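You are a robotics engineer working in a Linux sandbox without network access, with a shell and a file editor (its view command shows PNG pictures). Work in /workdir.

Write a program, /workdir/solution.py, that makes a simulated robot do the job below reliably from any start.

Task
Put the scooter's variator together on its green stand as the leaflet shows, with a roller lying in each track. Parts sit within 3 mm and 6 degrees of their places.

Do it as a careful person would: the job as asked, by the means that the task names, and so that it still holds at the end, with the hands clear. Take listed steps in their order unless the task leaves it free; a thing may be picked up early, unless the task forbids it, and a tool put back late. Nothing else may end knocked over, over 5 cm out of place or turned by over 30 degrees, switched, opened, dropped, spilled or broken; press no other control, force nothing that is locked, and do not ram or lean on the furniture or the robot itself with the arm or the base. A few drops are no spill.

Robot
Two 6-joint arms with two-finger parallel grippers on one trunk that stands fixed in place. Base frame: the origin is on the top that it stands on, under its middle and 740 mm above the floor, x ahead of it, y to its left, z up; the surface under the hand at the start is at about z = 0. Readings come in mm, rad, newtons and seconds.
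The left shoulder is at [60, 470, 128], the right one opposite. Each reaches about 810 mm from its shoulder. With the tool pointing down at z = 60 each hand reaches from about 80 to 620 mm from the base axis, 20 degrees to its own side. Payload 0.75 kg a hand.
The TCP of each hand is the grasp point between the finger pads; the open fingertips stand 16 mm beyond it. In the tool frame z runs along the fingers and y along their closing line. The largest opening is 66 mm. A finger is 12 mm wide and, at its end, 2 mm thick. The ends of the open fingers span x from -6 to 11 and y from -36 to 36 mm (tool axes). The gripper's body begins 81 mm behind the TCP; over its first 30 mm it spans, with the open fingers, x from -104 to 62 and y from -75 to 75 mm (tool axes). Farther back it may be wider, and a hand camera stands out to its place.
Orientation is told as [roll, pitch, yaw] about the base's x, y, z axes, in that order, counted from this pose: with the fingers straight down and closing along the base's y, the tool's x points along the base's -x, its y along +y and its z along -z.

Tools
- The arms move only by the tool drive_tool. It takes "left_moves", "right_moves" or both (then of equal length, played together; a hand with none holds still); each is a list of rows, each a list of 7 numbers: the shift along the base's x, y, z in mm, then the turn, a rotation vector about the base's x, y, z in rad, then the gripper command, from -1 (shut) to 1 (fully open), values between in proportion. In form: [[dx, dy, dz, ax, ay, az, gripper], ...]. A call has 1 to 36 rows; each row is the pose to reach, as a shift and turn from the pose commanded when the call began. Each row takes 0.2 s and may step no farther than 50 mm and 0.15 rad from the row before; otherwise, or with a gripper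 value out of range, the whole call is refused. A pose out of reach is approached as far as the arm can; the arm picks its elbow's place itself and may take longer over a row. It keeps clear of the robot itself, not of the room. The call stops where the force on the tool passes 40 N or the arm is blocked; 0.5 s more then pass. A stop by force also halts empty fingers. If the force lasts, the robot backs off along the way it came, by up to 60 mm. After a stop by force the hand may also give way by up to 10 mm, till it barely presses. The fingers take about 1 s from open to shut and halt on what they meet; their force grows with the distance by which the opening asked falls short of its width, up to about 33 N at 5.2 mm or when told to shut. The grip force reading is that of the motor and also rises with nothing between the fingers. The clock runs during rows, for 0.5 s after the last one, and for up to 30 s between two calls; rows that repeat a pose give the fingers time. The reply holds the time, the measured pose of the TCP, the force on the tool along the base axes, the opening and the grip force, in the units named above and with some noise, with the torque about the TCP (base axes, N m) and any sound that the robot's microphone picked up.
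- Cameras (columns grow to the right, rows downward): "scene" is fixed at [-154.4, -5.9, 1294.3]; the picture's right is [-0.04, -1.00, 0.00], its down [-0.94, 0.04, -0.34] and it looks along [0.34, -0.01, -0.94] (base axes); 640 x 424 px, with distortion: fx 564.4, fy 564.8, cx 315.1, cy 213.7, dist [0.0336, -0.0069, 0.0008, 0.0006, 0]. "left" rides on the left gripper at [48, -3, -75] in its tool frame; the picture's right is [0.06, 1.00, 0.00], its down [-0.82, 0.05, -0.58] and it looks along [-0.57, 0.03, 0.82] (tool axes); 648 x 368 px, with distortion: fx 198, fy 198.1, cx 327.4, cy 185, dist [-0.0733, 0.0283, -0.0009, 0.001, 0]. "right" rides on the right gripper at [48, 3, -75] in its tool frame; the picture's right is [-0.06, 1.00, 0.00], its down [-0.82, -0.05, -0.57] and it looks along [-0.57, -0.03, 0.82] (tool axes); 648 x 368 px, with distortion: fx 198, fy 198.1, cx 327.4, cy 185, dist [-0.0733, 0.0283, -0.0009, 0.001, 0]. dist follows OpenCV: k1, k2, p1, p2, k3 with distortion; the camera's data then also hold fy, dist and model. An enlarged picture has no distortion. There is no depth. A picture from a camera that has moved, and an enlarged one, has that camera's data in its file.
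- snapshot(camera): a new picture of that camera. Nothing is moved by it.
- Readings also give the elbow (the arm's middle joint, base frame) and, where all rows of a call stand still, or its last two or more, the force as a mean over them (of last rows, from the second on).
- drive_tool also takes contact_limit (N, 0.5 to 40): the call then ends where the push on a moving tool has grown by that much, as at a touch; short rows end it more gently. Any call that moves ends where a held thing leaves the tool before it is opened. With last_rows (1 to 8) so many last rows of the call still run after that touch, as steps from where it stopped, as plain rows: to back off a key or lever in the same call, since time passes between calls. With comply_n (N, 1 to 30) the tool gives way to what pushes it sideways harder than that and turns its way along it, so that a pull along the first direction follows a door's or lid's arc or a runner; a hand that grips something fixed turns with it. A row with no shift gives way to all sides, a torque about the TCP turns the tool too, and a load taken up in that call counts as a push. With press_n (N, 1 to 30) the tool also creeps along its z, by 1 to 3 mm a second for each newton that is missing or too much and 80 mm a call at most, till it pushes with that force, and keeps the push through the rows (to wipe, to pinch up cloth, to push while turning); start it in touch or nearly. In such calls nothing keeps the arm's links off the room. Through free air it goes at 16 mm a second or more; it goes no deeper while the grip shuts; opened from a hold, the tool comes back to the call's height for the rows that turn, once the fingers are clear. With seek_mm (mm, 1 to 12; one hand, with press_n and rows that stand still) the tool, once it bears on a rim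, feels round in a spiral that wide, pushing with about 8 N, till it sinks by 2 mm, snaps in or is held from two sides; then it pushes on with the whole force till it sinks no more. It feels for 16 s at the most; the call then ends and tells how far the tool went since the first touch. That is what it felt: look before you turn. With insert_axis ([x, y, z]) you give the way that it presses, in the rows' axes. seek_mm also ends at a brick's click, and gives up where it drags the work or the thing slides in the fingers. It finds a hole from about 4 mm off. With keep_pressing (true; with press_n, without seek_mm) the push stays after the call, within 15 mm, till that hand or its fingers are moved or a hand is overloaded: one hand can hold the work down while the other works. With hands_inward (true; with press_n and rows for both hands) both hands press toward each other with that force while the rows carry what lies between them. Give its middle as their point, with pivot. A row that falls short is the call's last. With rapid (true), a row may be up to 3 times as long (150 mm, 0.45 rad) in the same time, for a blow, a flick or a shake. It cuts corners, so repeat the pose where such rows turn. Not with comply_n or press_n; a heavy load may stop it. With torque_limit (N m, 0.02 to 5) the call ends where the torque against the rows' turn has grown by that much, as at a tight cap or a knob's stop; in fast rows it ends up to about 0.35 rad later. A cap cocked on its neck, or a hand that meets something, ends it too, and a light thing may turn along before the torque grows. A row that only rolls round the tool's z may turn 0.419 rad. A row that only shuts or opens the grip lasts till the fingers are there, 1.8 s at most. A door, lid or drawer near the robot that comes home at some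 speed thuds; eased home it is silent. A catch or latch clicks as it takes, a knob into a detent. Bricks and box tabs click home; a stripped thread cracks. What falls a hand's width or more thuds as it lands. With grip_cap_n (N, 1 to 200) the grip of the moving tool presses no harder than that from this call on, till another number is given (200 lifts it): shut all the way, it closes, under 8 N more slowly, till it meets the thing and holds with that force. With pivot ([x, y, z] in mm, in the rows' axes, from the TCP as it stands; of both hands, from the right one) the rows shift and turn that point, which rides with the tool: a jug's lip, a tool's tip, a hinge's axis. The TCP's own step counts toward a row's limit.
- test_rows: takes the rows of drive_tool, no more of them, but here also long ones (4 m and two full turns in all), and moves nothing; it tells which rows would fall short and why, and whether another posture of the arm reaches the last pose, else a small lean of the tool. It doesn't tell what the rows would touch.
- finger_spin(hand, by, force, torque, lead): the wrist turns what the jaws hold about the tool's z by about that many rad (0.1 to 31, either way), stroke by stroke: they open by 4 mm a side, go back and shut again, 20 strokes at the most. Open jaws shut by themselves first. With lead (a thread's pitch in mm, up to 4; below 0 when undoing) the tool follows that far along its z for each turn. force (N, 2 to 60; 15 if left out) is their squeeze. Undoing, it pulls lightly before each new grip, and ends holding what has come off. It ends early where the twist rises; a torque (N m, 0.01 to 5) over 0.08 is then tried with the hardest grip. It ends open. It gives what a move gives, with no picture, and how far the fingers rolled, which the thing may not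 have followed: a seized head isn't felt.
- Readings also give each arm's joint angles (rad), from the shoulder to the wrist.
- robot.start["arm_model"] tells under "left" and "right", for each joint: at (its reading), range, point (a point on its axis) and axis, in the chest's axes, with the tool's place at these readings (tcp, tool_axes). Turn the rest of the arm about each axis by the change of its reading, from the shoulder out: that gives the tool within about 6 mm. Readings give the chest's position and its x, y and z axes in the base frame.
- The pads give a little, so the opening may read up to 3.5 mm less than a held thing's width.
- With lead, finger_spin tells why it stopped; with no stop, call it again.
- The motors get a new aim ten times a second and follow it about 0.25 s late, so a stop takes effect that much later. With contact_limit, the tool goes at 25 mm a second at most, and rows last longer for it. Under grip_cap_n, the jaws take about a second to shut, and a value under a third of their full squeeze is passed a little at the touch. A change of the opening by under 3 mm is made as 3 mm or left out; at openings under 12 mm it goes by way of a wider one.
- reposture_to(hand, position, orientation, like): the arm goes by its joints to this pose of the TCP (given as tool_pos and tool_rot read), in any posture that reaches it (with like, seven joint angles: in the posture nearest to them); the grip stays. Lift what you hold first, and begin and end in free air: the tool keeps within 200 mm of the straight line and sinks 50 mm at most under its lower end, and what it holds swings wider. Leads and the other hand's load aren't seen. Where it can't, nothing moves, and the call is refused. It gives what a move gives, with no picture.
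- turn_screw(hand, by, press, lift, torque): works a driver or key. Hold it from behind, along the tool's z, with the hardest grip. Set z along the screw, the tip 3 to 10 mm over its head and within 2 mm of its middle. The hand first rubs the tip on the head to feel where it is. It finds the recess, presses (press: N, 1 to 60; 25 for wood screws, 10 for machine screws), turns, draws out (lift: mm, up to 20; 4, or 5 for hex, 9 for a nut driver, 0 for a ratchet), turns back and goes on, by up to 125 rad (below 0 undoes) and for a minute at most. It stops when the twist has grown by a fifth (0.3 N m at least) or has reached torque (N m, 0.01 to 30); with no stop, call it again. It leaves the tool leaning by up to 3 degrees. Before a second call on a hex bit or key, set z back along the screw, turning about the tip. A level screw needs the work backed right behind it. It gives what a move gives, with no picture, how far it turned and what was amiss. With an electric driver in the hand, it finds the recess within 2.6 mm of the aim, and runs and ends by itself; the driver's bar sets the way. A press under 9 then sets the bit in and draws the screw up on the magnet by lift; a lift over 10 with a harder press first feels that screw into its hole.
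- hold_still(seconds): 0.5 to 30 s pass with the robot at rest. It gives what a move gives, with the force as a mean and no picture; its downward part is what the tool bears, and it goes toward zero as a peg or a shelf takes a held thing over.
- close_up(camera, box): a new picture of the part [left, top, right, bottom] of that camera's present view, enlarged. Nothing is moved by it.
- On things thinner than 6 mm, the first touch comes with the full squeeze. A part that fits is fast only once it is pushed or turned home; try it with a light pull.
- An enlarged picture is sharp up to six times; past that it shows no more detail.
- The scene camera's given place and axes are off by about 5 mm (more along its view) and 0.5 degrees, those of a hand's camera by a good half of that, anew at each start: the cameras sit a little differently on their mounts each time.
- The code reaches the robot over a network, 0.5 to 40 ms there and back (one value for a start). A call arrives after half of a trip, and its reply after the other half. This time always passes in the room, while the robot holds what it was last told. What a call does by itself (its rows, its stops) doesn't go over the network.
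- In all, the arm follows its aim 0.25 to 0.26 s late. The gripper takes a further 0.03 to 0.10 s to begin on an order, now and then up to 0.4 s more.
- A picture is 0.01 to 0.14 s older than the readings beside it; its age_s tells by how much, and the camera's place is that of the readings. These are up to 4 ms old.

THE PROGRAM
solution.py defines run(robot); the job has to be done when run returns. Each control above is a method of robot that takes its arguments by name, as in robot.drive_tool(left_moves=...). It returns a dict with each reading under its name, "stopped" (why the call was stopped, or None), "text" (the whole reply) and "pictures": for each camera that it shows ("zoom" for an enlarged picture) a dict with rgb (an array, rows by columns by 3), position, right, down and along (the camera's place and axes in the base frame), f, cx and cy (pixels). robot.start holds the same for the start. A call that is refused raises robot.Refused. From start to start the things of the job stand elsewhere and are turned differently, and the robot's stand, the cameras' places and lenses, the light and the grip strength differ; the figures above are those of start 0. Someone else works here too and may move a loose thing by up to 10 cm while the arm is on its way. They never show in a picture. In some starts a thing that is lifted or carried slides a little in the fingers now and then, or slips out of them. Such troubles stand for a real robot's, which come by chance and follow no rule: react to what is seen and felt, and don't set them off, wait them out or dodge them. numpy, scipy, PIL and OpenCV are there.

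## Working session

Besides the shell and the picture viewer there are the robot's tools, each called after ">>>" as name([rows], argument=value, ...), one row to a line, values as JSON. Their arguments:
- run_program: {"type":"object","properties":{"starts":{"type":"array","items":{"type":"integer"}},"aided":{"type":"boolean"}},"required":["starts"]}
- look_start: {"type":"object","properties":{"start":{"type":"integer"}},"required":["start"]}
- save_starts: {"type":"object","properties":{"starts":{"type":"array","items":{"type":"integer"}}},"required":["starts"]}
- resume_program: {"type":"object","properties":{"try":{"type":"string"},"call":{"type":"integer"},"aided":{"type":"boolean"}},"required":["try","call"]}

Start 0 reads:
time_s: 0.0
left_tool_pos: [298.2, 191.5, 286.8]
left_tool_rot: [0.016, 0.016, 0.0]
left_force: [-0.9, -0.1, -0.2]
left_moment: [-0.01, 0.01, -0.01]
left_width: 65.9
left_gripper_force: 0.0
left_joint angles: [0.862, 0.061, 0.0, 1.3, 0.002, 1.803, 0.862]
left_elbow: [110.0, 411.1, 424.0]
right_tool_pos: [269.9, -100.6, 284.5]
right_tool_rot: [-0.017, 0.01, 0.009]
right_force: [-0.4, -0.4, -0.1]
right_moment: [-0.03, -0.02, 0.05]
right_width: 65.9
right_gripper_force: 0.1
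right_joint angles: [1.054, 0.283, 0.0, 1.0, 0.002, 1.878, 1.045]
right_elbow: [129.8, -347.1, 399.0]
chest position: [-0.1, 0.2, 128.0]
chest axes: [[1.0, 0.0004, 0.0], [-0.0004, 1.0, 0.0], [0.0, 0.0, 1.0]]
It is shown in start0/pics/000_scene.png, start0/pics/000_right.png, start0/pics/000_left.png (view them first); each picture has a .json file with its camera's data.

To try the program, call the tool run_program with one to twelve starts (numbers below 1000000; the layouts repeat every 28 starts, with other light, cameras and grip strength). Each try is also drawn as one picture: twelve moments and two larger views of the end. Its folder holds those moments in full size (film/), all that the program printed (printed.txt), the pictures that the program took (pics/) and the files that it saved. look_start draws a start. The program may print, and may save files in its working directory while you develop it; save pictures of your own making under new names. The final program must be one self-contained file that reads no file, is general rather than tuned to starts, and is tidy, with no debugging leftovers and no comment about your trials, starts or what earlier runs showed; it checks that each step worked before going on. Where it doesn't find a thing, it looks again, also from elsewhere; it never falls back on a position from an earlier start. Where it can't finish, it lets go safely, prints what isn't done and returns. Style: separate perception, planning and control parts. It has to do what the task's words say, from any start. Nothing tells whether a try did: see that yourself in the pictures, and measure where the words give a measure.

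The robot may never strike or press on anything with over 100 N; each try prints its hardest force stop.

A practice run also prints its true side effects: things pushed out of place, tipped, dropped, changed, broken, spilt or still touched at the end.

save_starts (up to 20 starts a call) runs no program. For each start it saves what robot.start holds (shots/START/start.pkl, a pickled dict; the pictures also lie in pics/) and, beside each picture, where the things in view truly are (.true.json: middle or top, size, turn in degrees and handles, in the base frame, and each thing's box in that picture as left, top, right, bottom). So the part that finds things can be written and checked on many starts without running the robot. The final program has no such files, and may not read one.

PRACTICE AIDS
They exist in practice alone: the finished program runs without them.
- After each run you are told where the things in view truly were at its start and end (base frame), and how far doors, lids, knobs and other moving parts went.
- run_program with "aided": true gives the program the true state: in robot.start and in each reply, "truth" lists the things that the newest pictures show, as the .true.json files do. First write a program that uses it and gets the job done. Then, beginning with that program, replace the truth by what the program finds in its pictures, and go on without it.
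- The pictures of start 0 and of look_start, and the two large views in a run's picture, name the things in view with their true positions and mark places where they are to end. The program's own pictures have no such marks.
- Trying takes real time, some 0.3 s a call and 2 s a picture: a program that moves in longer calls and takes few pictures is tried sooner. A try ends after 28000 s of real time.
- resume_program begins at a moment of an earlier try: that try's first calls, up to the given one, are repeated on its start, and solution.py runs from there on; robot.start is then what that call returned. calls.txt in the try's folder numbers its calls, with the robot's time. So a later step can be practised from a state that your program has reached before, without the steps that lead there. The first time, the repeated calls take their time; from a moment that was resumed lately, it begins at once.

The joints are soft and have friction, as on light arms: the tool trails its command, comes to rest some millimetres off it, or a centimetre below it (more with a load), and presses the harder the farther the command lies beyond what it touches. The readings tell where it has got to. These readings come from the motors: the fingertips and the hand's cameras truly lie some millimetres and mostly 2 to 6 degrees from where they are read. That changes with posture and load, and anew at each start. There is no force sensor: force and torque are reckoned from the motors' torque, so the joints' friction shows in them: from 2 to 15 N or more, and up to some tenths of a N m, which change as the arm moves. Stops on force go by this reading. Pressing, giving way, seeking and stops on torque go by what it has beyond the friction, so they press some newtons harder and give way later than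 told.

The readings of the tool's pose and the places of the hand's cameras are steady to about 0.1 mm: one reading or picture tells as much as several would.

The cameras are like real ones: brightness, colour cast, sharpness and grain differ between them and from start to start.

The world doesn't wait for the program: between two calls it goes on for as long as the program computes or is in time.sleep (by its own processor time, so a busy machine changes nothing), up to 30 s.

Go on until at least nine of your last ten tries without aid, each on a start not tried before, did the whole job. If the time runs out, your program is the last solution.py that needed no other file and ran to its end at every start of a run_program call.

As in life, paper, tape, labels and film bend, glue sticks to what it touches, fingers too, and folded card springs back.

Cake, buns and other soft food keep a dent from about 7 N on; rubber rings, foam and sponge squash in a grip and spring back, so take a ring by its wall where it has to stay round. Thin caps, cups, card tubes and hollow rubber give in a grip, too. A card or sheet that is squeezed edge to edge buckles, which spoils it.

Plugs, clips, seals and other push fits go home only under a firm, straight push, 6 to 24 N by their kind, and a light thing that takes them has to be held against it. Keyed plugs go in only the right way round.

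```bash
cd /workdir; ls -laR . | head -50; cat start0/pics/*.json; nproc; python3 -V
```

```text
.:
total 16
drwxr-xr-x  4 agent agent 4096 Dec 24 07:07 .
drwxr-xr-x 22 root  root  4096 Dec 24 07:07 ..
drwxr-xr-x  2 agent agent 4096 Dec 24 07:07 pics
drwxr-xr-x  3 agent agent 4096 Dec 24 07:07 start0

./pics:
total 8
drwxr-xr-x 2 agent agent 4096 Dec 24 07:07 .
drwxr-xr-x 4 agent agent 4096 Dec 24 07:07 ..

./start0:
total 12
drwxr-xr-x 3 agent agent 4096 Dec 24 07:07 .
drwxr-xr-x 4 agent agent 4096 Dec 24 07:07 ..
drwxr-xr-x 2 agent agent 4096 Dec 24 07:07 pics

./start0/pics:
total 1012
drwxr-xr-x 2 agent agent   4096 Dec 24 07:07 .
drwxr-xr-x 3 agent agent   4096 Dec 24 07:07 ..
-rw-r--r-- 1 agent agent    272 Jan  1  1970 000_left.json
-rw-r--r-- 1 agent agent 296082 Jan  1  1970 000_left.png
-rw-r--r-- 1 agent agent    274 Jan  1  1970 000_right.json
-rw-r--r-- 1 agent agent 369807 Jan  1  1970 000_right.png
-rw-r--r-- 1 agent agent    273 Jan  1  1970 000_scene.json
-rw-r--r-- 1 agent agent 342284 Jan  1  1970 000_scene.png
{"position": [251.8, 187.8, 362.7], "right": [-0.0594, 0.9981, 0.0152], "down": [0.8253, 0.0405, 0.5632], "along": [0.5616, 0.046, -0.8262], "f": 198.0, "cx": 327.4, "cy": 185.0, "fy": 198.1, "dist": [-0.0733, 0.0283, -0.0009, 0.001, 0], "model": "radial", "age_s": 0.026}{"position": [223.7, -96.3, 360.4], "right": [0.0508, 0.9985, -0.0197], "down": [0.8235, -0.0308, 0.5665], "along": [0.5651, -0.0449, -0.8239], "f": 198.0, "cx": 327.4, "cy": 185.0, "fy": 198.1, "dist": [-0.0733, 0.0283, -0.0009, 0.001, 0], "model": "radial", "age_s": 0.04}{"position": [-154.4, -5.9, 1294.3], "right": [-0.0412, -0.9991, 0.0], "down": [-0.941, 0.0388, -0.3361], "along": [0.3358, -0.0139, -0.9418], "f": 564.4, "cx": 315.1, "cy": 213.7, "fy": 564.8, "dist": [0.0336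, -0.0069, 0.0008, 0.0006, 0], "model": "radial", "age_s": 0.05}2
Python 3.13.15
```

View /workdir/start0/pics/000_scene.png

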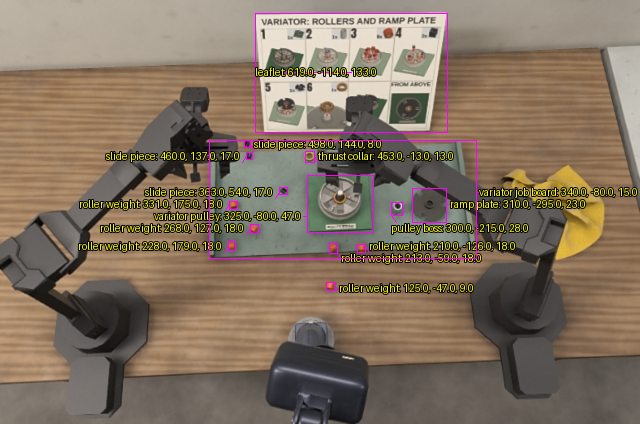

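View /workdir/start0/pics/000_right.png

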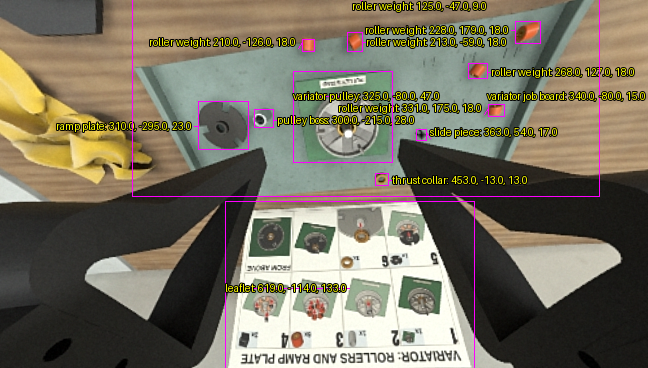

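View /workdir/start0/pics/000_left.png

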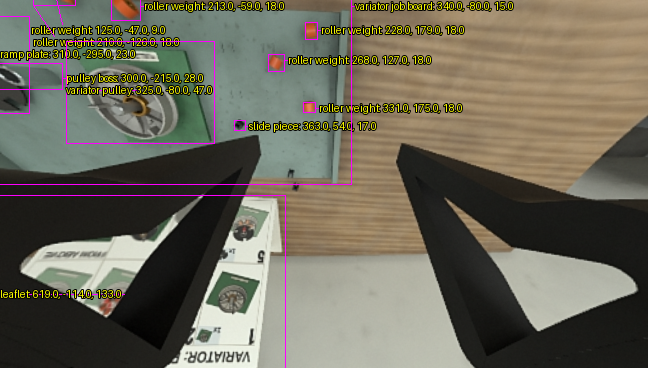

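>>> save_starts(starts=[0,1,2,3,4,5,6,7,8,9,10,11,12,13,14,15,16,17,18,19])

```text
shots/0: start.pkl, pics/000_scene.true.json, pics/000_right.true.json, pics/000_left.true.json
shots/1: start.pkl, pics/000_scene.true.json, pics/000_right.true.json, pics/000_left.true.json
shots/2: start.pkl, pics/000_scene.true.json, pics/000_right.true.json, pics/000_left.true.json
shots/3: start.pkl, pics/000_scene.true.json, pics/000_right.true.json, pics/000_left.true.json
shots/4: start.pkl, pics/000_scene.true.json, pics/000_right.true.json, pics/000_left.true.json
shots/5: start.pkl, pics/000_scene.true.json, pics/000_right.true.json, pics/000_left.true.json
shots/6: start.pkl, pics/000_scene.true.json, pics/000_right.true.json, pics/000_left.true.json
shots/7: start.pkl, pics/000_scene.true.json, pics/000_right.true.json, pics/000_left.true.json
shots/8: start.pkl, pics/000_scene.true.json, pics/000_right.true.json, pics/000_left.true.json
shots/9: start.pkl, pics/000_scene.true.json, pics/000_right.true.json, pics/000_left.true.json
shots/10: start.pkl, pics/000_scene.true.json, pics/000_right.true.json, pics/000_left.true.json
shots/11: start.pkl, pics/000_scene.true.json, pics/000_right.true.json, pics/000_left.true.json
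shots/12: start.pkl, pics/000_scene.true.json, pics/000_right.true.json, pics/000_left.true.json
shots/13: start.pkl, pics/000_scene.true.json, pics/000_right.true.json, pics/000_left.true.json
shots/14: start.pkl, pics/000_scene.true.json, pics/000_right.true.json, pics/000_left.true.json
shots/15: start.pkl, pics/000_scene.true.json, pics/000_right.true.json, pics/000_left.true.json
shots/16: start.pkl, pics/000_scene.true.json, pics/000_right.true.json, pics/000_left.true.json
shots/17: start.pkl, pics/000_scene.true.json, pics/000_right.true.json, pics/000_left.true.json
shots/18: start.pkl, pics/000_scene.true.json, pics/000_right.true.json, pics/000_left.true.json
shots/19: start.pkl, pics/000_scene.true.json, pics/000_right.true.json, pics/000_left.true.json
```

```bash
cd /workdir; ls -R shots | head -40; cat shots/0/pics/*scene.true.json; pip list 2>/dev/null; free -g
```

```text
shots:
0
1
10
11
12
13
14
15
16
17
18
19
2
3
4
5
6
7
8
9

shots/0:
pics
start.pkl

shots/0/pics:
000_left.json
000_left.png
000_left.true.json
000_right.json
000_right.png
000_right.true.json
000_scene.json
000_scene.png
000_scene.true.json

shots/1:
pics
start.pkl
{"time_s": 0.0, "things": [{"name": "pulley boss", "centre": [300.0, -215.0, 28.0], "size": [21.0, 21.0, 38.0], "yaw": -115.0, "tilt": 0, "foot_top_z": [9.0, 47.0], "box": [391, 202, 402, 215]}, {"name": "roller weight", "centre": [125.0, -47.0, 9.0], "size": [18.0, 14.0, 18.0], "yaw": -105.0, "tilt": 0, "foot_top_z": [0.0, 18.0], "box": [326, 282, 335, 290]}, {"name": "roller weight", "centre": [213.0, -59.0, 18.0], "size": [18.0, 14.0, 18.0], "yaw": 28.0, "tilt": 11, "foot_top_z": [7.0, 28.0], "box": [329, 243, 337, 253]}, {"name": "roller weight", "centre": [228.0, 179.0, 18.0], "size": [18.0, 14.0, 18.0], "yaw": -172.0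, "tilt": 11, "foot_top_z": [7.0, 28.0], "box": [228, 241, 235, 250]}, {"name": "roller weight", "centre": [268.0, 127.0, 18.0], "size": [18.0, 14.0, 18.0], "yaw": 58.0, "tilt": 11, "foot_top_z": [7.0, 28.0], "box": [250, 224, 258, 233]}, {"name": "roller weight", "centre": [210.0, -126.0, 18.0], "size": [18.0, 14.0, 18.0], "yaw": 79.0, "tilt": 11, "foot_top_z": [7.0, 28.0], "box": [357, 244, 365, 252]}, {"name": "roller weight", "centre": [331.0, 175.0, 18.0], "size": [18.0, 14.0, 18.0], "yaw": -84.0, "tilt": 11, "foot_top_z": [7.0, 28.0], "box": [229, 201, 237, 209]}, {"name": "slide piece", "centre": [363.0, 54.0, 17.0], "size": [12.0, 11.0, 15.0], "yaw": -132.0, "tilt": 0, "foot_top_z": [9.0, 24.0], "box": [279, 187, 287, 194]}, {"name": "slide piece", "centre": [498.0, 144.0, 8.0], "size": [12.0, 11.0, 15.0], "yaw": 158.0, "tilt": 0, "foot_top_z": [0.0, 15.0], "box": [244, 140, 250, 147]}, {"name": "slide piece", "centre": [460.0, 137.0, 17.0], "size": [12.0, 11.0, 15.0], "yaw": -14.0, "tilt": 0, "foot_top_z": [9.0, 24.0], "box": [246, 152, 252, 159]}, {"name": "ramp plate", "centre": [310.0, -295.0, 23.0], "size": [85.0, 85.0, 11.0], "yaw": -90.0, "tilt": 0, "foot_top_z": [17.0, 28.0], "box": [412, 188, 446, 222]}, {"name": "thrust collar", "centre": [453.0, -13.0, 13.0], "size": [25.0, 25.0, 8.0], "yaw": -127.0, "tilt": 0, "foot_top_z": [9.0, 17.0], "box": [305, 151, 314, 162]}, {"name": "variator pulley", "centre": [325.0, -80.0, 47.0], "size": [150.0, 140.0, 75.0], "yaw": -90.0, "tilt": 0, "foot_top_z": [9.0, 84.0], "box": [307, 175, 373, 232]}, {"name": "variator job board", "centre": [340.0, -80.0, 15.0], "size": [620.0, 270.0, 29.0], "yaw": -90.0, "tilt": 0, "foot_top_z": [0.0, 29.0], "box": [209, 140, 476, 258]}, {"name": "leaflet", "centre": [619.0, -114.0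, 133.0], "size": [420.0, 193.0, 265.0], "yaw": -92.0, "tilt": 0, "foot_top_z": [0.0, 265.0], "box": [255, 13, 447, 132]}]}               total        used        free      shared  buff/cache   available
Mem:               3           0           3           0           0           3
Swap:              0           0           0
```

```bash
cd /workdir; cat > /tmp/a.py <<'E'
import pickle, json, numpy as np
d=pickle.load(open('shots/0/start.pkl','rb'))
for k,v in d.items():
    if k=='pictures':
        for c,p in v.items(): print(c,{a:(b.shape if a=='rgb' else b) for a,b in p.items()})
    else: print(k,v)
for s in range(20):
    t=json.load(open(f'shots/{s}/pics/000_scene.true.json'))
    print('---',s)
    for x in t['things']: print('  ',x['name'],x['centre'],x['size'],x['yaw'],x['tilt'],x['foot_top_z'])
E
python3 /tmp/a.py; python3 -c "import cv2,scipy,numpy;print(cv2.__version__,scipy.__version__,numpy.__version__)"
```

```text
stopped None
text time_s: 0.0
left_tool_pos: [298.2, 191.5, 286.8]
left_tool_rot: [0.016, 0.016, 0.0]
left_force: [-0.9, -0.1, -0.2]
left_moment: [-0.01, 0.01, -0.01]
left_width: 65.9
left_gripper_force: 0.0
left_joint angles: [0.862, 0.061, 0.0, 1.3, 0.002, 1.803, 0.862]
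left_elbow: [110.0, 411.1, 424.0]
right_tool_pos: [269.9, -100.6, 284.5]
right_tool_rot: [-0.017, 0.01, 0.009]
right_force: [-0.4, -0.4, -0.1]
right_moment: [-0.03, -0.02, 0.05]
right_width: 65.9
right_gripper_force: 0.1
right_joint angles: [1.054, 0.283, 0.0, 1.0, 0.002, 1.878, 1.045]
right_elbow: [129.8, -347.1, 399.0]
chest position: [-0.1, 0.2, 128.0]
chest axes: [[1.0, 0.0004, 0.0], [-0.0004, 1.0, 0.0], [0.0, 0.0, 1.0]]
time_s 0.0
left_tool_pos [298.2, 191.5, 286.8]
left_tool_rot [0.016, 0.016, 0.0]
left_force [-0.9, -0.1, -0.2]
left_moment [-0.01, 0.01, -0.01]
left_width 65.9
left_gripper_force 0.0
left_joint angles [0.862, 0.061, 0.0, 1.3, 0.002, 1.803, 0.862]
left_elbow [110.0, 411.1, 424.0]
right_tool_pos [269.9, -100.6, 284.5]
right_tool_rot [-0.017, 0.01, 0.009]
right_force [-0.4, -0.4, -0.1]
right_moment [-0.03, -0.02, 0.05]
right_width 65.9
right_gripper_force 0.1
right_joint angles [1.054, 0.283, 0.0, 1.0, 0.002, 1.878, 1.045]
right_elbow [129.8, -347.1, 399.0]
chest position [-0.1, 0.2, 128.0]
chest axes [[1.0, 0.0004, 0.0], [-0.0004, 1.0, 0.0], [0.0, 0.0, 1.0]]
scene {'position': array([-154.4,   -5.9, 1294.3]), 'right': array([-0.0412, -0.9991,  0.    ]), 'down': array([-0.941 ,  0.0388, -0.3361]), 'along': array([ 0.3358, -0.0139, -0.9418]), 'f': 564.4, 'cx': 315.1, 'cy': 213.7, 'fy': 564.8, 'dist': array([ 0.0336, -0.0069,  0.0008,  0.0006,  0.    ]), 'model': 'radial', 'age_s': 0.05, 'rgb': (424, 640, 3)}
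right {'position': array([223.7, -96.3, 360.4]), 'right': array([ 0.0508,  0.9985, -0.0197]), 'down': array([ 0.8235, -0.0308,  0.5665]), 'along': array([ 0.5651, -0.0449, -0.8239]), 'f': 198.0, 'cx': 327.4, 'cy': 185.0, 'fy': 198.1, 'dist': array([-0.0733,  0.0283, -0.0009,  0.001 ,  0.    ]), 'model': 'radial', 'age_s': 0.04, 'rgb': (368, 648, 3)}
left {'position': array([251.8, 187.8, 362.7]), 'right': array([-0.0594,  0.9981,  0.0152]), 'down': array([0.8253, 0.0405, 0.5632]), 'along': array([ 0.5616,  0.046 , -0.8262]), 'f': 198.0, 'cx': 327.4, 'cy': 185.0, 'fy': 198.1, 'dist': array([-0.0733,  0.0283, -0.0009,  0.001 ,  0.    ]), 'model': 'radial', 'age_s': 0.026, 'rgb': (368, 648, 3)}
arm_model {'left': {'at': [0.86289, 0.06021, 0.0, 1.3001, 0.00157, 1.80362, 0.86132], 'range': [[-3.05433, 3.05433], [-1.81514, 1.22173], [0.0, 0.0], [0.03491, 3.10669], [-3.05433, 3.05433], [-1.8326, 2.19911], [-3.05433, 3.05433]], 'point': [[60.0, 470.0, -48.0], [60.0, 470.0, 0.0], [60.0, 470.0, 0.0], [110.4, 411.1, 295.9], [237.6, 262.5, 337.7], [301.2, 188.2, 358.6], [299.5, 189.9, 253.9]], 'axis': [[0.0, 0.0, -1.0], [0.7597, 0.6503, 0.0], [0.0, 0.0, 0.0], [0.7597, 0.6503, 0.0], [-0.6359, 0.7429, -0.2089], [0.7599, 0.65, -0.0015], [0.0157, -0.016, 0.9998]], 'slides': [False, False, False, False, False, False, False], 'tcp': [298.1, 191.4, 158.9], 'tool_axes': [[-0.9999, 0.0009, 0.0149], [0.0012, 0.9999, 0.0159], [-0.0149, 0.016, -0.9998]]}, 'right': {'at': [1.05348, 0.28344, 0.0, 1.0006, 0.00122, 1.87867, 1.04528], 'range': [[-3.05433, 3.05433], [-1.81514, 1.22173], [0.0, 0.0], [0.03491, 3.10669], [-3.05433, 3.05433], [-1.8326, 2.19911], [-3.05433, 3.05433]], 'point': [[60.0, -470.0, -48.0], [60.0, -470.0, 0.0], [60.0, -470.0, 0.0], [129.8, -347.4, 271.4], [224.6, -180.6, 328.0],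 [272.1, -97.3, 356.2], [270.9, -99.1, 251.5]], 'axis': [[0.0, 0.0, 1.0], [-0.8691, 0.4946, 0.0], [0.0, 0.0, 0.0], [-0.8691, 0.4946, 0.0], [0.4744, 0.8337, 0.2827], [-0.8693, 0.4943, 0.0012], [-0.0115, -0.0178, -0.9998]], 'slides': [False, False, False, False, False, False, False], 'tcp': [269.9, -100.8, 156.5], 'tool_axes': [[-0.9999, -0.0077, 0.0108], [-0.0079, 0.9998, -0.0177], [-0.0107, -0.0178, -0.9998]]}}
--- 0
   pulley boss [300.0, -215.0, 28.0] [21.0, 21.0, 38.0] -115.0 0 [9.0, 47.0]
   roller weight [125.0, -47.0, 9.0] [18.0, 14.0, 18.0] -105.0 0 [0.0, 18.0]
   roller weight [213.0, -59.0, 18.0] [18.0, 14.0, 18.0] 28.0 11 [7.0, 28.0]
   roller weight [228.0, 179.0, 18.0] [18.0, 14.0, 18.0] -172.0 11 [7.0, 28.0]
   roller weight [268.0, 127.0, 18.0] [18.0, 14.0, 18.0] 58.0 11 [7.0, 28.0]
   roller weight [210.0, -126.0, 18.0] [18.0, 14.0, 18.0] 79.0 11 [7.0, 28.0]
   roller weight [331.0, 175.0, 18.0] [18.0, 14.0, 18.0] -84.0 11 [7.0, 28.0]
   slide piece [363.0, 54.0, 17.0] [12.0, 11.0, 15.0] -132.0 0 [9.0, 24.0]
   slide piece [498.0, 144.0, 8.0] [12.0, 11.0, 15.0] 158.0 0 [0.0, 15.0]
   slide piece [460.0, 137.0, 17.0] [12.0, 11.0, 15.0] -14.0 0 [9.0, 24.0]
   ramp plate [310.0, -295.0, 23.0] [85.0, 85.0, 11.0] -90.0 0 [17.0, 28.0]
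   thrust collar [453.0, -13.0, 13.0] [25.0, 25.0, 8.0] -127.0 0 [9.0, 17.0]
   variator pulley [325.0, -80.0, 47.0] [150.0, 140.0, 75.0] -90.0 0 [9.0, 84.0]
   variator job board [340.0, -80.0, 15.0] [620.0, 270.0, 29.0] -90.0 0 [0.0, 29.0]
   leaflet [619.0, -114.0, 133.0] [420.0, 193.0, 265.0] -92.0 0 [0.0, 265.0]
--- 1
   pulley boss [136.0, -41.0, 19.0] [21.0, 21.0, 38.0] -134.0 0 [0.0, 38.0]
   roller weight [308.0, -76.0, 18.0] [18.0, 14.0, 18.0] -45.0 0 [9.0, 27.0]
   roller weight [122.0, 36.0, 9.0] [18.0, 14.0, 18.0] -18.0 0 [0.0, 18.0]
   roller weight [331.0, 91.0, 18.0] [18.0, 14.0, 18.0] 0.0 0 [9.0, 27.0]
   roller weight [102.0, -85.0, 9.0] [18.0, 14.0, 18.0] -157.0 0 [0.0, 18.0]
   roller weight [51.0, -103.0, 9.0] [18.0, 14.0, 18.0] -172.0 0 [0.0, 18.0]
   roller weight [290.0, 68.0, 18.0] [18.0, 14.0, 18.0] -34.0 0 [9.0, 27.0]
   slide piece [342.0, -4.0, 17.0] [12.0, 11.0, 15.0] 112.0 0 [9.0, 24.0]
   slide piece [426.0, 105.0, 17.0] [12.0, 11.0, 15.0] -126.0 0 [9.0, 24.0]
   slide piece [458.0, 44.0, 17.0] [12.0, 11.0, 15.0] -104.0 0 [9.0, 24.0]
   ramp plate [310.0, -395.0, 23.0] [85.0, 85.0, 11.0] -90.0 0 [17.0, 28.0]
   thrust collar [464.0, -75.0, 13.0] [25.0, 25.0, 8.0] 69.0 0 [9.0, 17.0]
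   variator pulley [325.0, -180.0, 47.0] [150.0, 140.0, 75.0] -90.0 0 [9.0, 84.0]
   variator job board [340.0, -180.0, 15.0] [620.0, 270.0, 29.0] -90.0 0 [0.0, 29.0]
   leaflet [603.0, -186.0, 133.0] [420.0, 193.0, 265.0] -91.0 0 [0.0, 265.0]
--- 2
   pulley boss [247.0, -225.0, 28.0] [21.0, 21.0, 38.0] 72.0 0 [9.0, 47.0]
   roller weight [71.0, 18.0, 9.0] [18.0, 14.0, 18.0] 20.0 0 [0.0, 18.0]
   roller weight [105.0, -125.0, 9.0] [18.0, 14.0, 18.0] 68.0 0 [0.0, 18.0]
   roller weight [225.0, 183.0, 18.0] [18.0, 14.0, 18.0] -136.0 0 [9.0, 27.0]
   roller weight [106.0, 147.0, 9.0] [18.0, 14.0, 18.0] 124.0 0 [0.0, 18.0]
   roller weight [84.0, -68.0, 9.0] [18.0, 14.0, 18.0] 67.0 0 [0.0, 18.0]
   roller weight [188.0, 205.0, 18.0] [18.0, 14.0, 18.0] 95.0 0 [9.0, 27.0]
   slide piece [293.0, 40.0, 17.0] [12.0, 11.0, 15.0] 75.0 0 [9.0, 24.0]
   slide piece [319.0, 135.0, 17.0] [12.0, 11.0, 15.0] 61.0 0 [9.0, 24.0]
   slide piece [413.0, 98.0, 17.0] [12.0, 11.0, 15.0] 121.0 0 [9.0, 24.0]
   ramp plate [260.0, -295.0, 23.0] [85.0, 85.0, 11.0] -90.0 0 [17.0, 28.0]
   thrust collar [385.0, 39.0, 13.0] [25.0, 25.0, 8.0] -3.0 0 [9.0, 17.0]
   variator pulley [275.0, -80.0, 47.0] [150.0, 140.0, 75.0] -90.0 0 [9.0, 84.0]
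   variator job board [290.0, -80.0, 15.0] [620.0, 270.0, 29.0] -90.0 0 [0.0, 29.0]
   leaflet [566.0, -54.0, 133.0] [420.0, 193.0, 265.0] -91.0 0 [0.0, 265.0]
--- 3
   pulley boss [149.0, -111.0, 19.0] [21.0, 21.0, 38.0] -71.0 0 [0.0, 38.0]
   roller weight [282.0, -313.0, 18.0] [18.0, 14.0, 18.0] 131.0 11 [7.0, 28.0]
   roller weight [190.0, -1.0, 9.0] [18.0, 14.0, 18.0] -121.0 79 [-2.0, 19.0]
   roller weight [284.0, 82.0, 18.0] [18.0, 14.0, 18.0] -153.0 11 [7.0, 28.0]
   roller weight [226.0, -121.0, 18.0] [18.0, 14.0, 18.0] -137.0 11 [7.0, 28.0]
   roller weight [223.0, -228.0, 18.0] [18.0, 14.0, 18.0] 148.0 11 [7.0, 28.0]
   roller weight [207.0, 85.0, 18.0] [18.0, 14.0, 18.0] -60.0 11 [7.0, 28.0]
   slide piece [440.0, -68.0, 17.0] [12.0, 11.0, 15.0] -167.0 0 [9.0, 24.0]
   slide piece [455.0, 84.0, 17.0] [12.0, 11.0, 15.0] 25.0 0 [9.0, 24.0]
   slide piece [362.0, 99.0, 17.0] [12.0, 11.0, 15.0] 42.0 0 [9.0, 24.0]
   ramp plate [310.0, -395.0, 23.0] [85.0, 85.0, 11.0] -90.0 0 [17.0, 28.0]
   thrust collar [445.0, -103.0, 13.0] [25.0, 25.0, 8.0] -6.0 0 [9.0, 17.0]
   variator pulley [325.0, -180.0, 47.0] [150.0, 140.0, 75.0] -90.0 0 [9.0, 84.0]
   variator job board [340.0, -180.0, 15.0] [620.0, 270.0, 29.0] -90.0 0 [0.0, 29.0]
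   leaflet [619.0, -142.0, 133.0] [420.0, 193.0, 265.0] -88.0 0 [0.0, 265.0]
--- 4
   pulley boss [160.0, -240.0, 19.0] [21.0, 21.0, 38.0] 133.0 0 [0.0, 38.0]
   roller weight [217.0, -319.0, 18.0] [18.0, 14.0, 18.0] -115.0 11 [7.0, 28.0]
   roller weight [158.0, 5.0, 9.0] [18.0, 14.0, 18.0] 89.0 146 [-4.0, 21.0]
   roller weight [235.0, 107.0, 18.0] [18.0, 14.0, 18.0] -48.0 169 [7.0, 28.0]
   roller weight [155.0, 51.0, 9.0] [18.0, 14.0, 18.0] -112.0 0 [0.0, 18.0]
   roller weight [110.0, -177.0, 9.0] [18.0, 14.0, 18.0] -31.0 0 [0.0, 18.0]
   roller weight [347.0, 97.0, 18.0] [18.0, 14.0, 18.0] -168.0 11 [7.0, 28.0]
   slide piece [436.0, -140.0, 17.0] [12.0, 11.0, 15.0] 82.0 0 [9.0, 24.0]
   slide piece [458.0, 64.0, 17.0] [12.0, 11.0, 15.0] 40.0 0 [9.0, 24.0]
   slide piece [361.0, 70.0, 17.0] [12.0, 11.0, 15.0] -15.0 0 [9.0, 24.0]
   ramp plate [310.0, -395.0, 23.0] [85.0, 85.0, 11.0] -90.0 0 [17.0, 28.0]
   thrust collar [434.0, -365.0, 13.0] [25.0, 25.0, 8.0] -117.0 0 [9.0, 17.0]
   variator pulley [325.0, -180.0, 47.0] [150.0, 140.0, 75.0] -90.0 0 [9.0, 84.0]
   variator job board [340.0, -180.0, 15.0] [620.0, 270.0, 29.0] -90.0 0 [0.0, 29.0]
   leaflet [605.0, -207.0, 133.0] [420.0, 193.0, 265.0] -89.0 0 [0.0, 265.0]
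--- 5
   pulley boss [207.0, -38.0, 28.0] [21.0, 21.0, 38.0] -35.0 0 [9.0, 47.0]
   roller weight [207.0, -202.0, 18.0] [18.0, 14.0, 18.0] 140.0 11 [7.0, 28.0]
   roller weight [253.0, 37.0, 18.0] [18.0, 14.0, 18.0] 136.0 11 [7.0, 28.0]
   roller weight [355.0, 130.0, 18.0] [18.0, 14.0, 18.0] 115.0 176 [8.0, 28.0]
   roller weight [155.0, -92.0, 9.0] [18.0, 14.0, 18.0] -153.0 0 [0.0, 18.0]
   roller weight [164.0, 17.0, 9.0] [18.0, 14.0, 18.0] -146.0 0 [0.0, 18.0]
   roller weight [173.0, 138.0, 7.0] [18.0, 14.0, 18.0] -103.0 90 [0.0, 14.0]
   slide piece [429.0, -212.0, 17.0] [12.0, 11.0, 15.0] 47.0 0 [9.0, 24.0]
   slide piece [405.0, 96.0, 17.0] [12.0, 11.0, 15.0] -104.0 0 [9.0, 24.0]
   slide piece [358.0, 32.0, 17.0] [12.0, 11.0, 15.0] 1.0 0 [9.0, 24.0]
   ramp plate [310.0, -345.0, 23.0] [85.0, 85.0, 11.0] -90.0 0 [17.0, 28.0]
   thrust collar [420.0, -294.0, 13.0] [25.0, 25.0, 8.0] 96.0 0 [9.0, 17.0]
   variator pulley [325.0, -130.0, 47.0] [150.0, 140.0, 75.0] -90.0 0 [9.0, 84.0]
   variator job board [340.0, -130.0, 15.0] [620.0, 270.0, 29.0] -90.0 0 [0.0, 29.0]
   leaflet [621.0, -134.0, 133.0] [420.0, 193.0, 265.0] -87.0 0 [0.0, 265.0]
--- 6
   pulley boss [220.0, -257.0, 28.0] [21.0, 21.0, 38.0] -136.0 0 [9.0, 47.0]
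   roller weight [119.0, 12.0, 9.0] [18.0, 14.0, 18.0] 92.0 0 [0.0, 18.0]
   roller weight [216.0, -64.0, 18.0] [18.0, 14.0, 18.0] 50.0 0 [9.0, 27.0]
   roller weight [247.0, 196.0, 18.0] [18.0, 14.0, 18.0] 71.0 0 [9.0, 27.0]
   roller weight [132.0, -152.0, 9.0] [18.0, 14.0, 18.0] -113.0 0 [0.0, 18.0]
   roller weight [269.0, 144.0, 18.0] [18.0, 14.0, 18.0] -90.0 0 [9.0, 27.0]
   roller weight [263.0, 241.0, 9.0] [18.0, 14.0, 18.0] -12.0 11 [-2.0, 19.0]
   slide piece [452.0, 26.0, 17.0] [12.0, 11.0, 15.0] 17.0 0 [9.0, 24.0]
   slide piece [467.0, 238.0, 8.0] [12.0, 11.0, 15.0] -69.0 0 [0.0, 15.0]
   slide piece [388.0, 86.0, 17.0] [12.0, 11.0, 15.0] -60.0 0 [9.0, 24.0]
   ramp plate [310.0, -295.0, 23.0] [85.0, 85.0, 11.0] -90.0 0 [17.0, 28.0]
   thrust collar [404.0, -266.0, 13.0] [25.0, 25.0, 8.0] 80.0 0 [9.0, 17.0]
   variator pulley [325.0, -80.0, 47.0] [150.0, 140.0, 75.0] -90.0 0 [9.0, 84.0]
   variator job board [340.0, -80.0, 15.0] [620.0, 270.0, 29.0] -90.0 0 [0.0, 29.0]
   leaflet [608.0, -33.0, 133.0] [420.0, 193.0, 265.0] -86.0 0 [0.0, 265.0]
--- 7
   pulley boss [244.0, -49.0, 29.0] [21.0, 21.0, 38.0] -20.0 7 [9.0, 49.0]
   roller weight [186.0, -102.0, 7.0] [18.0, 14.0, 18.0] 116.0 90 [0.0, 14.0]
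   roller weight [296.0, 52.0, 18.0] [18.0, 14.0, 18.0] 162.0 11 [7.0, 28.0]
   roller weight [250.0, 75.0, 18.0] [18.0, 14.0, 18.0] -90.0 2 [9.0, 27.0]
   roller weight [164.0, -209.0, 9.0] [18.0, 14.0, 18.0] 23.0 0 [0.0, 18.0]
   roller weight [215.0, -253.0, 18.0] [18.0, 14.0, 18.0] 138.0 14 [7.0, 29.0]
   roller weight [296.0, 93.0, 18.0] [18.0, 14.0, 18.0] -90.0 11 [7.0, 28.0]
   slide piece [450.0, -312.0, 17.0] [12.0, 11.0, 15.0] 29.0 0 [9.0, 24.0]
   slide piece [397.0, -14.0, 17.0] [12.0, 11.0, 15.0] 101.0 0 [9.0, 24.0]
   slide piece [427.0, 110.0, 17.0] [12.0, 11.0, 15.0] 171.0 0 [9.0, 24.0]
   ramp plate [310.0, -395.0, 23.0] [85.0, 85.0, 11.0] -90.0 0 [17.0, 28.0]
   thrust collar [366.0, -290.0, 13.0] [25.0, 25.0, 8.0] 2.0 0 [9.0, 17.0]
   variator pulley [325.0, -180.0, 47.0] [150.0, 140.0, 75.0] -90.0 0 [9.0, 84.0]
   variator job board [340.0, -180.0, 15.0] [620.0, 270.0, 29.0] -90.0 0 [0.0, 29.0]
   leaflet [600.0, -147.0, 133.0] [420.0, 193.0, 265.0] -87.0 0 [0.0, 265.0]
--- 8
   pulley boss [170.0, 24.0, 19.0] [21.0, 21.0, 38.0] 159.0 0 [0.0, 38.0]
   roller weight [75.0, -36.0, 9.0] [18.0, 14.0, 18.0] -2.0 0 [0.0, 18.0]
   roller weight [284.0, 115.0, 18.0] [18.0, 14.0, 18.0] -94.0 0 [9.0, 27.0]
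   roller weight [250.0, 175.0, 18.0] [18.0, 14.0, 18.0] -90.0 3 [9.0, 27.0]
   roller weight [150.0, -185.0, 9.0] [18.0, 14.0, 18.0] 125.0 0 [0.0, 18.0]
   roller weight [240.0, 23.0, 18.0] [18.0, 14.0, 18.0] -71.0 0 [9.0, 27.0]
   roller weight [345.0, 172.0, 18.0] [18.0, 14.0, 18.0] 120.0 0 [9.0, 27.0]
   slide piece [458.0, -68.0, 17.0] [12.0, 11.0, 15.0] -169.0 0 [9.0, 24.0]
   slide piece [468.0, 86.0, 17.0] [12.0, 11.0, 15.0] 157.0 0 [9.0, 24.0]
   slide piece [428.0, 106.0, 17.0] [12.0, 11.0, 15.0] -83.0 0 [9.0, 24.0]
   ramp plate [310.0, -295.0, 23.0] [85.0, 85.0, 11.0] -90.0 0 [17.0, 28.0]
   thrust collar [428.0, -206.0, 13.0] [25.0, 25.0, 8.0] -176.0 0 [9.0, 17.0]
   variator pulley [325.0, -80.0, 47.0] [150.0, 140.0, 75.0] -90.0 0 [9.0, 84.0]
   variator job board [340.0, -80.0, 15.0] [620.0, 270.0, 29.0] -90.0 0 [0.0, 29.0]
   leaflet [603.0, -128.0, 133.0] [420.0, 193.0, 265.0] -89.0 0 [0.0, 265.0]
--- 9
   pulley boss [212.0, -157.0, 28.0] [21.0, 21.0, 38.0] 123.0 0 [9.0, 47.0]
   roller weight [241.0, -238.0, 18.0] [18.0, 14.0, 18.0] 166.0 0 [9.0, 27.0]
   roller weight [286.0, 128.0, 18.0] [18.0, 14.0, 18.0] -78.0 0 [9.0, 27.0]
   roller weight [337.0, 264.0, 9.0] [18.0, 14.0, 18.0] 57.0 101 [-2.0, 19.0]
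   roller weight [170.0, 17.0, 9.0] [18.0, 14.0, 18.0] 174.0 0 [0.0, 18.0]
   roller weight [167.0, 158.0, 9.0] [18.0, 14.0, 18.0] -128.0 0 [0.0, 18.0]
   roller weight [288.0, 207.0, 18.0] [18.0, 14.0, 18.0] 5.0 0 [9.0, 27.0]
   slide piece [488.0, 67.0, 8.0] [12.0, 11.0, 15.0] 83.0 0 [0.0, 15.0]
   slide piece [397.0, 136.0, 17.0] [12.0, 11.0, 15.0] -117.0 0 [9.0, 24.0]
   slide piece [396.0, 82.0, 17.0] [12.0, 11.0, 15.0] 14.0 0 [9.0, 24.0]
   ramp plate [310.0, -295.0, 23.0] [85.0, 85.0, 11.0] -90.0 0 [17.0, 28.0]
   thrust collar [347.0, -210.0, 13.0] [25.0, 25.0, 8.0] 18.0 0 [9.0, 17.0]
   variator pulley [325.0, -80.0, 47.0] [150.0, 140.0, 75.0] -90.0 0 [9.0, 84.0]
   variator job board [340.0, -80.0, 15.0] [620.0, 270.0, 29.0] -90.0 0 [0.0, 29.0]
   leaflet [619.0, -81.0, 133.0] [420.0, 193.0, 265.0] -87.0 0 [0.0, 265.0]
--- 10
   pulley boss [234.0, 63.0, 29.0] [21.0, 21.0, 38.0] -94.0 6 [9.0, 49.0]
   roller weight [214.0, -59.0, 18.0] [18.0, 14.0, 18.0] -48.0 11 [7.0, 28.0]
   roller weight [185.0, -1.0, 7.0] [18.0, 14.0, 18.0] 122.0 90 [0.0, 14.0]
   roller weight [195.0, 212.0, 9.0] [18.0, 14.0, 18.0] 65.0 11 [-2.0, 19.0]
   roller weight [183.0, -164.0, 7.0] [18.0, 14.0, 18.0] -57.0 90 [0.0, 14.0]
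   roller weight [173.0, 159.0, 9.0] [18.0, 14.0, 18.0] 18.0 146 [-4.0, 21.0]
   roller weight [241.0, 196.0, 18.0] [18.0, 14.0, 18.0] -59.0 11 [7.0, 28.0]
   slide piece [433.0, 39.0, 17.0] [12.0, 11.0, 15.0] 151.0 0 [9.0, 24.0]
   slide piece [443.0, 209.0, 17.0] [12.0, 11.0, 15.0] -158.0 0 [9.0, 24.0]
   slide piece [365.0, 149.0, 17.0] [12.0, 11.0, 15.0] -122.0 0 [9.0, 24.0]
   ramp plate [310.0, -295.0, 23.0] [85.0, 85.0, 11.0] -90.0 0 [17.0, 28.0]
   thrust collar [364.0, -221.0, 13.0] [25.0, 25.0, 8.0] -173.0 0 [9.0, 17.0]
4.12.0 1.16.1 2.3.5Traceback (most recent call last):
  File "/tmp/a.py", line 10, in <module>
    for x in t['things']: print('  ',x['name'],x['centre'],x['size'],x['yaw'],x['tilt'],x['foot_top_z'])
                                                           ~^^^^^^^^
KeyError: 'size'
```

>>> save_starts(starts=[20,21,22,23,24,25,26,27])

```text
shots/20: start.pkl, pics/000_scene.true.json, pics/000_right.true.json, pics/000_left.true.json
shots/21: start.pkl, pics/000_scene.true.json, pics/000_right.true.json, pics/000_left.true.json
shots/22: start.pkl, pics/000_scene.true.json, pics/000_right.true.json, pics/000_left.true.json
shots/23: start.pkl, pics/000_scene.true.json, pics/000_right.true.json, pics/000_left.true.json
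shots/24: start.pkl, pics/000_scene.true.json, pics/000_right.true.json, pics/000_left.true.json
shots/25: start.pkl, pics/000_scene.true.json, pics/000_right.true.json, pics/000_left.true.json
shots/26: start.pkl, pics/000_scene.true.json, pics/000_right.true.json, pics/000_left.true.json
shots/27: start.pkl, pics/000_scene.true.json, pics/000_right.true.json, pics/000_left.true.json
```

```bash
cd /workdir; cat > /tmp/a.py <<'E'
import pickle, json, numpy as np, cv2
for s in range(10,28):
    t=json.load(open(f'shots/{s}/pics/000_scene.true.json'))
    print('---',s)
    out=[]
    for x in t['things']:
        if 'size' not in x: print(x); continue
        out.append(f"{x['name'].split()[-1][:4]}{[int(v) for v in x['centre']]} y{int(x['yaw'])} t{x['tilt']}")
    print('; '.join(out))
ims=[pickle.load(open(f'shots/{s}/start.pkl','rb'))['pictures']['scene']['rgb'] for s in range(28)]
for k in range(0,28,9):
    l=ims[k:k+9]
    while len(l)<9: l.append(np.zeros_like(l[0]))
    cv2.imwrite(f'/tmp/m{k}.png',np.vstack([np.hstack(l[i:i+3]) for i in (0,3,6)])[...,::-1])
E
python3 /tmp/a.py
cat > solution.py <<'E'
from PIL import Image
def run(robot):
    r=robot.drive_tool(right_moves=[[-5*i,-25*i,0,0,0,0,1] for i in range(1,11)], left_moves=[[-5*i,25*i,0,0,0,0,1] for i in range(1,11)])
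    print(r['text'])
    for b in ([255,10,355,80],[350,10,450,80],[255,70,355,135],[350,70,450,135],[295,165,385,240],[380,180,460,230],[230,130,330,200]):
        r=robot.close_up(camera='scene',box=b)
        print(r['text'], {k:(v.shape if k=='rgb' else v) for k,v in r['pictures']['zoom'].items()})
E
```

```text
--- 10
{'name': 'yellow cloth', 'centre': [304.0, -578.0, 20.0], 'corners': [[166.0, -579.0, 1.0], [291.0, -717.0, 1.0], [406.0, -653.0, 1.0], [371.0, -480.0, 1.0]], 'top_z': 65.0, 'own_corners': [[371.0, -480.0, 1.0], [299.0, -541.0, 1.0], [166.0, -579.0, 1.0], [406.0, -653.0, 1.0]], 'lies_open': 0.32}
boss[234, 63, 29] y-94 t6; weig[214, -59, 18] y-48 t11; weig[185, -1, 7] y122 t90; weig[195, 212, 9] y65 t11; weig[183, -164, 7] y-57 t90; weig[173, 159, 9] y18 t146; weig[241, 196, 18] y-59 t11; piec[433, 39, 17] y151 t0; piec[443, 209, 17] y-158 t0; piec[365, 149, 17] y-122 t0; plat[310, -295, 23] y-90 t0; coll[364, -221, 13] y-173 t0; pull[325, -80, 47] y-90 t0; boar[340, -80, 15] y-90 t0
--- 11
boss[288, -76, 28] y-23 t0; weig[216, -263, 18] y-6 t0; weig[169, -226, 9] y86 t0; weig[247, 104, 18] y170 t0; weig[60, -100, 9] y-65 t0; weig[127, -128, 9] y-130 t0; weig[315, 75, 18] y-90 t3; piec[369, -282, 17] y112 t0; piec[453, -5, 17] y116 t0; piec[405, 59, 17] y77 t0; plat[310, -395, 23] y-90 t0; coll[437, -355, 13] y64 t0; pull[325, -180, 47] y-90 t0; boar[340, -180, 15] y-90 t0; leaf[590, -232, 133] y-89 t0
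--- 12
{'name': 'yellow cloth', 'centre': [254.0, -578.0, 20.0], 'corners': [[116.0, -579.0, 1.0], [241.0, -717.0, 1.0], [356.0, -653.0, 1.0], [321.0, -480.0, 1.0]], 'top_z': 65.0, 'own_corners': [[321.0, -480.0, 1.0], [249.0, -541.0, 1.0], [116.0, -579.0, 1.0], [356.0, -653.0, 1.0]], 'lies_open': 0.32, 'box': [476, 91, 582, 151]}
boss[174, -37, 28] y169 t0; weig[133, 44, 7] y60 t90; weig[157, 88, 18] y45 t11; weig[290, 191, 18] y2 t11; weig[222, 66, 18] y33 t11; weig[88, 33, 9] y-21 t0; weig[158, 175, 18] y10 t11; piec[394, -177, 17] y-38 t0; piec[316, 146, 17] y-169 t0; piec[340, 318, 8] y152 t0; plat[260, -295, 23] y-90 t0; coll[375, -255, 13] y-178 t0; pull[275, -80, 47] y-90 t0; leaf[550, -68, 133] y-91 t0; boar[290, -80, 15] y-90 t0
--- 13
boss[304, 1, 29] y-115 t7; weig[291, -256, 18] y-76 t11; weig[184, -107, 7] y-76 t90; weig[284, 151, 18] y-178 t11; weig[215, 51, 18] y102 t11; weig[271, 108, 18] y30 t23; weig[319, 154, 18] y91 t11; piec[450, -246, 17] y103 t0; piec[409, 233, 8] y-120 t0; piec[435, 125, 17] y150 t0; plat[310, -345, 23] y-90 t0; coll[381, -305, 13] y-19 t0; pull[325, -130, 47] y-90 t0; boar[340, -130, 15] y-90 t0; leaf[632, -154, 133] y-90 t0
--- 14
boss[155, -262, 19] y58 t0; weig[183, -82, 9] y115 t0; weig[126, 98, 9] y-16 t0; weig[280, 146, 18] y-114 t0; weig[185, 73, 9] y178 t56; weig[315, 65, 18] y-90 t3; weig[342, 155, 18] y34 t0; piec[451, -40, 17] y-38 t0; piec[442, 255, 8] y-120 t0; piec[484, 124, 6] y-100 t90; plat[310, -345, 23] y-90 t0; coll[410, -291, 13] y52 t0; pull[325, -130, 47] y-90 t0; boar[340, -130, 15] y-90 t0; leaf[613, -152, 133] y-87 t0
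--- 15
boss[103, -96, 19] y137 t0; weig[216, -140, 18] y-22 t11; weig[208, -242, 18] y51 t11; weig[250, 125, 18] y-90 t3; weig[217, 24, 18] y-160 t11; weig[290, 55, 18] y-66 t96; weig[208, 135, 18] y-108 t11; piec[371, -20, 17] y-163 t0; piec[371, 128, 17] y65 t0; piec[509, 183, 8] y39 t0; plat[310, -345, 23] y-90 t0; coll[451, -109, 13] y80 t0; pull[325, -130, 47] y-90 t0; boar[340, -130, 15] y-90 t0; leaf[612, -71, 133] y-95 t0
--- 16
boss[134, -76, 19] y-175 t0; weig[99, 13, 9] y89 t0; weig[229, -142, 18] y32 t0; weig[227, 85, 18] y103 t0; weig[230, -248, 18] y-10 t0; weig[292, -69, 18] y-142 t0; weig[280, 106, 18] y-176 t0; piec[463, -217, 17] y-151 t0; piec[379, 92, 17] y-41 t0; piec[377, 165, 8] y-24 t0; plat[310, -395, 23] y-90 t0; coll[425, -273, 13] y-179 t0; pull[325, -180, 47] y-90 t0; boar[340, -180, 15] y-90 t0; leaf[619, -233, 133] y-92 t0
--- 17
boss[284, -66, 28] y-9 t0; weig[183, -41, 9] y-69 t0; weig[229, -258, 18] y136 t11; weig[325, 139, 9] y-177 t0; weig[215, -202, 18] y-35 t11; weig[265, 13, 18] y165 t101; weig[312, 108, 18] y-102 t119; piec[428, -86, 17] y-113 t0; piec[387, 51, 17] y31 t0; piec[428, 79, 17] y-62 t0; plat[310, -395, 23] y-90 t0; coll[423, -292, 13] y75 t0; pull[325, -180, 47] y-90 t0; boar[340, -180, 15] y-90 t0; leaf[622, -94, 133] y-91 t0
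--- 18
boss[214, -93, 28] y89 t0; weig[283, -29, 18] y115 t0; weig[210, -245, 18] y158 t0; weig[283, 67, 18] y-38 t0; weig[213, -3, 18] y121 t0; weig[245, 47, 18] y87 t0; weig[320, 102, 18] y138 t0; piec[492, -86, 6] y177 t90; piec[470, -1, 17] y-153 t0; piec[363, 65, 17] y85 t0; plat[310, -395, 23] y-90 t0; coll[463, -331, 13] y145 t0; pull[325, -180, 47] y-90 t0; boar[340, -180, 15] y-90 t0; leaf[611, -193, 133] y-92 t0
--- 19
boss[124, -150, 19] y-36 t0; weig[247, -188, 18] y-89 t0; weig[167, 118, 9] y116 t0; weig[223, 177, 18] y-168 t0; weig[288, -207, 18] y-97 t0; weig[212, 141, 18] y-117 t0; weig[232, 207, 18] y177 t0; piec[429, -198, 17] y92 t0; piec[382, 153, 17] y134 t0; piec[463, 126, 17] y-173 t0; plat[310, -295, 23] y-90 t0; coll[448, -133, 13] y-55 t0; pull[325, -80, 47] y-90 t0; boar[340, -80, 15] y-90 t0; leaf[614, -62, 133] y-93 t0
--- 20
boss[84, -30, 19] y-77 t0; weig[46, 65, 9] y-149 t0; weig[156, 91, 18] y-89 t11; weig[249, 207, 18] y-165 t11; weig[159, -172, 18] y25 t11; weig[112, 33, 9] y-51 t0; weig[170, 193, 18] y-168 t11; piec[405, -74, 17] y176 t0; piec[421, 104, 17] y-62 t0; piec[369, 82, 17] y157 t0; plat[260, -295, 23] y-90 t0; coll[405, -219, 13] y28 t0; pull[275, -80, 47] y-90 t0; boar[290, -80, 15] y-90 t0; leaf[552, -25, 133] y-93 t0
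--- 21
boss[173, -40, 10] y-90 t90; weig[210, -177, 18] y-44 t11; weig[186, 7, 7] y126 t90; weig[294, 157, 18] y149 t11; weig[133, -195, 9] y-105 t0; weig[292, -23, 18] y-106 t11; weig[254, 157, 18] y65 t136; piec[349, -255, 17] y69 t0; piec[488, 190, 8] y-140 t0; piec[385, 218, 8] y147 t0; plat[310, -345, 23] y-90 t0; coll[455, -192, 13] y92 t0; pull[325, -130, 47] y-90 t0; boar[340, -130, 15] y-90 t0; leaf[611, -164, 133] y-95 t0
--- 22
boss[170, -96, 11] y90 t90; weig[124, -288, 9] y165 t0; weig[277, -5, 18] y-9 t0; weig[177, 101, 9] y8 t113; weig[214, -145, 18] y152 t0; weig[234, -291, 18] y158 t0; weig[309, 98, 18] y88 t0; piec[439, -160, 17] y1 t0; piec[423, 37, 17] y-132 t0; piec[387, 187, 8] y-100 t0; plat[310, -395, 23] y-90 t0; coll[439, -297, 13] y-176 t0; pull[325, -180, 47] y-90 t0; boar[340, -180, 15] y-90 t0; leaf[607, -116, 133] y-86 t0
--- 23
boss[179, -210, 11] y90 t90; weig[123, 15, 9] y-72 t0; weig[129, -81, 9] y-33 t0; weig[183, 175, 7] y114 t90; weig[217, -75, 18] y170 t0; weig[162, 60, 9] y38 t0; weig[291, 174, 18] y-180 t0; piec[430, -199, 17] y20 t0; piec[404, 85, 17] y-91 t0; piec[467, 207, 17] y-32 t0; plat[310, -295, 23] y-90 t0; coll[441, -24, 13] y-13 t0; pull[325, -80, 47] y-90 t0; boar[340, -80, 15] y-90 t0; leaf[609, -14, 133] y-89 t0
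--- 24
boss[224, -55, 28] y-76 t0; weig[143, -19, 9] y160 t0; weig[173, -189, 9] y70 t169; weig[345, 84, 18] y-76 t0; weig[131, -281, 9] y-174 t0; weig[170, -69, 9] y33 t0; weig[215, 93, 18] y-146 t0; piec[447, -243, 17] y-130 t0; piec[518, 80, 8] y140 t0; piec[477, 177, 8] y-99 t0; plat[310, -395, 23] y-90 t0; coll[369, -39, 13] y-148 t0; pull[325, -180, 47] y-90 t0; boar[340, -180, 15] y-90 t0; leaf[614, -238, 133] y-94 t0
--- 25
boss[183, -266, 28] y-85 t0; weig[57, 23, 9] y-5 t100; weig[105, 46, 9] y48 t2; weig[126, 208, 9] y102 t11; weig[171, -71, 18] y-138 t0; weig[66, -80, 9] y-115 t0; weig[290, 187, 18] y-157 t0; piec[411, -70, 17] y-130 t0; piec[358, 144, 17] y-81 t0; piec[325, 301, 8] y-18 t0; plat[260, -295, 23] y-90 t0; coll[364, -217, 13] y86 t0; pull[275, -80, 47] y-90 t0; boar[290, -80, 15] y-90 t0; leaf[566, -85, 133] y-91 t0
--- 26
boss[155, -168, 19] y-52 t0; weig[303, -232, 18] y28 t11; weig[179, -138, 7] y49 t90; weig[223, 158, 18] y103 t11; weig[210, 51, 18] y48 t11; weig[312, -3, 20] y30 t11; weig[251, 189, 9] y176 t11; piec[422, -141, 17] y-107 t0; piec[473, 159, 17] y-171 t0; piec[415, 124, 17] y167 t0; plat[310, -345, 23] y-90 t0; coll[430, -308, 13] y70 t0; pull[325, -130, 47] y-90 t0; boar[340, -130, 15] y-90 t0; leaf[615, -142, 133] y-93 t0
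--- 27
boss[119, -300, 10] y91 t90; weig[142, 72, 9] y16 t56; weig[61, 60, 9] y-80 t0; weig[200, 175, 18] y-90 t3; weig[128, -101, 9] y24 t146; weig[159, -68, 18] y-27 t11; weig[133, 179, 7] y-111 t90; piec[425, -218, 17] y33 t0; piec[353, 311, 8] y84 t0; piec[450, 134, 6] y79 t90; plat[260, -295, 23] y-90 t0; coll[377, -79, 13] y138 t0; pull[275, -80, 47] y-90 t0; boar[290, -80, 15] y-90 t0; leaf[558, -91, 133] y-87 t0
```

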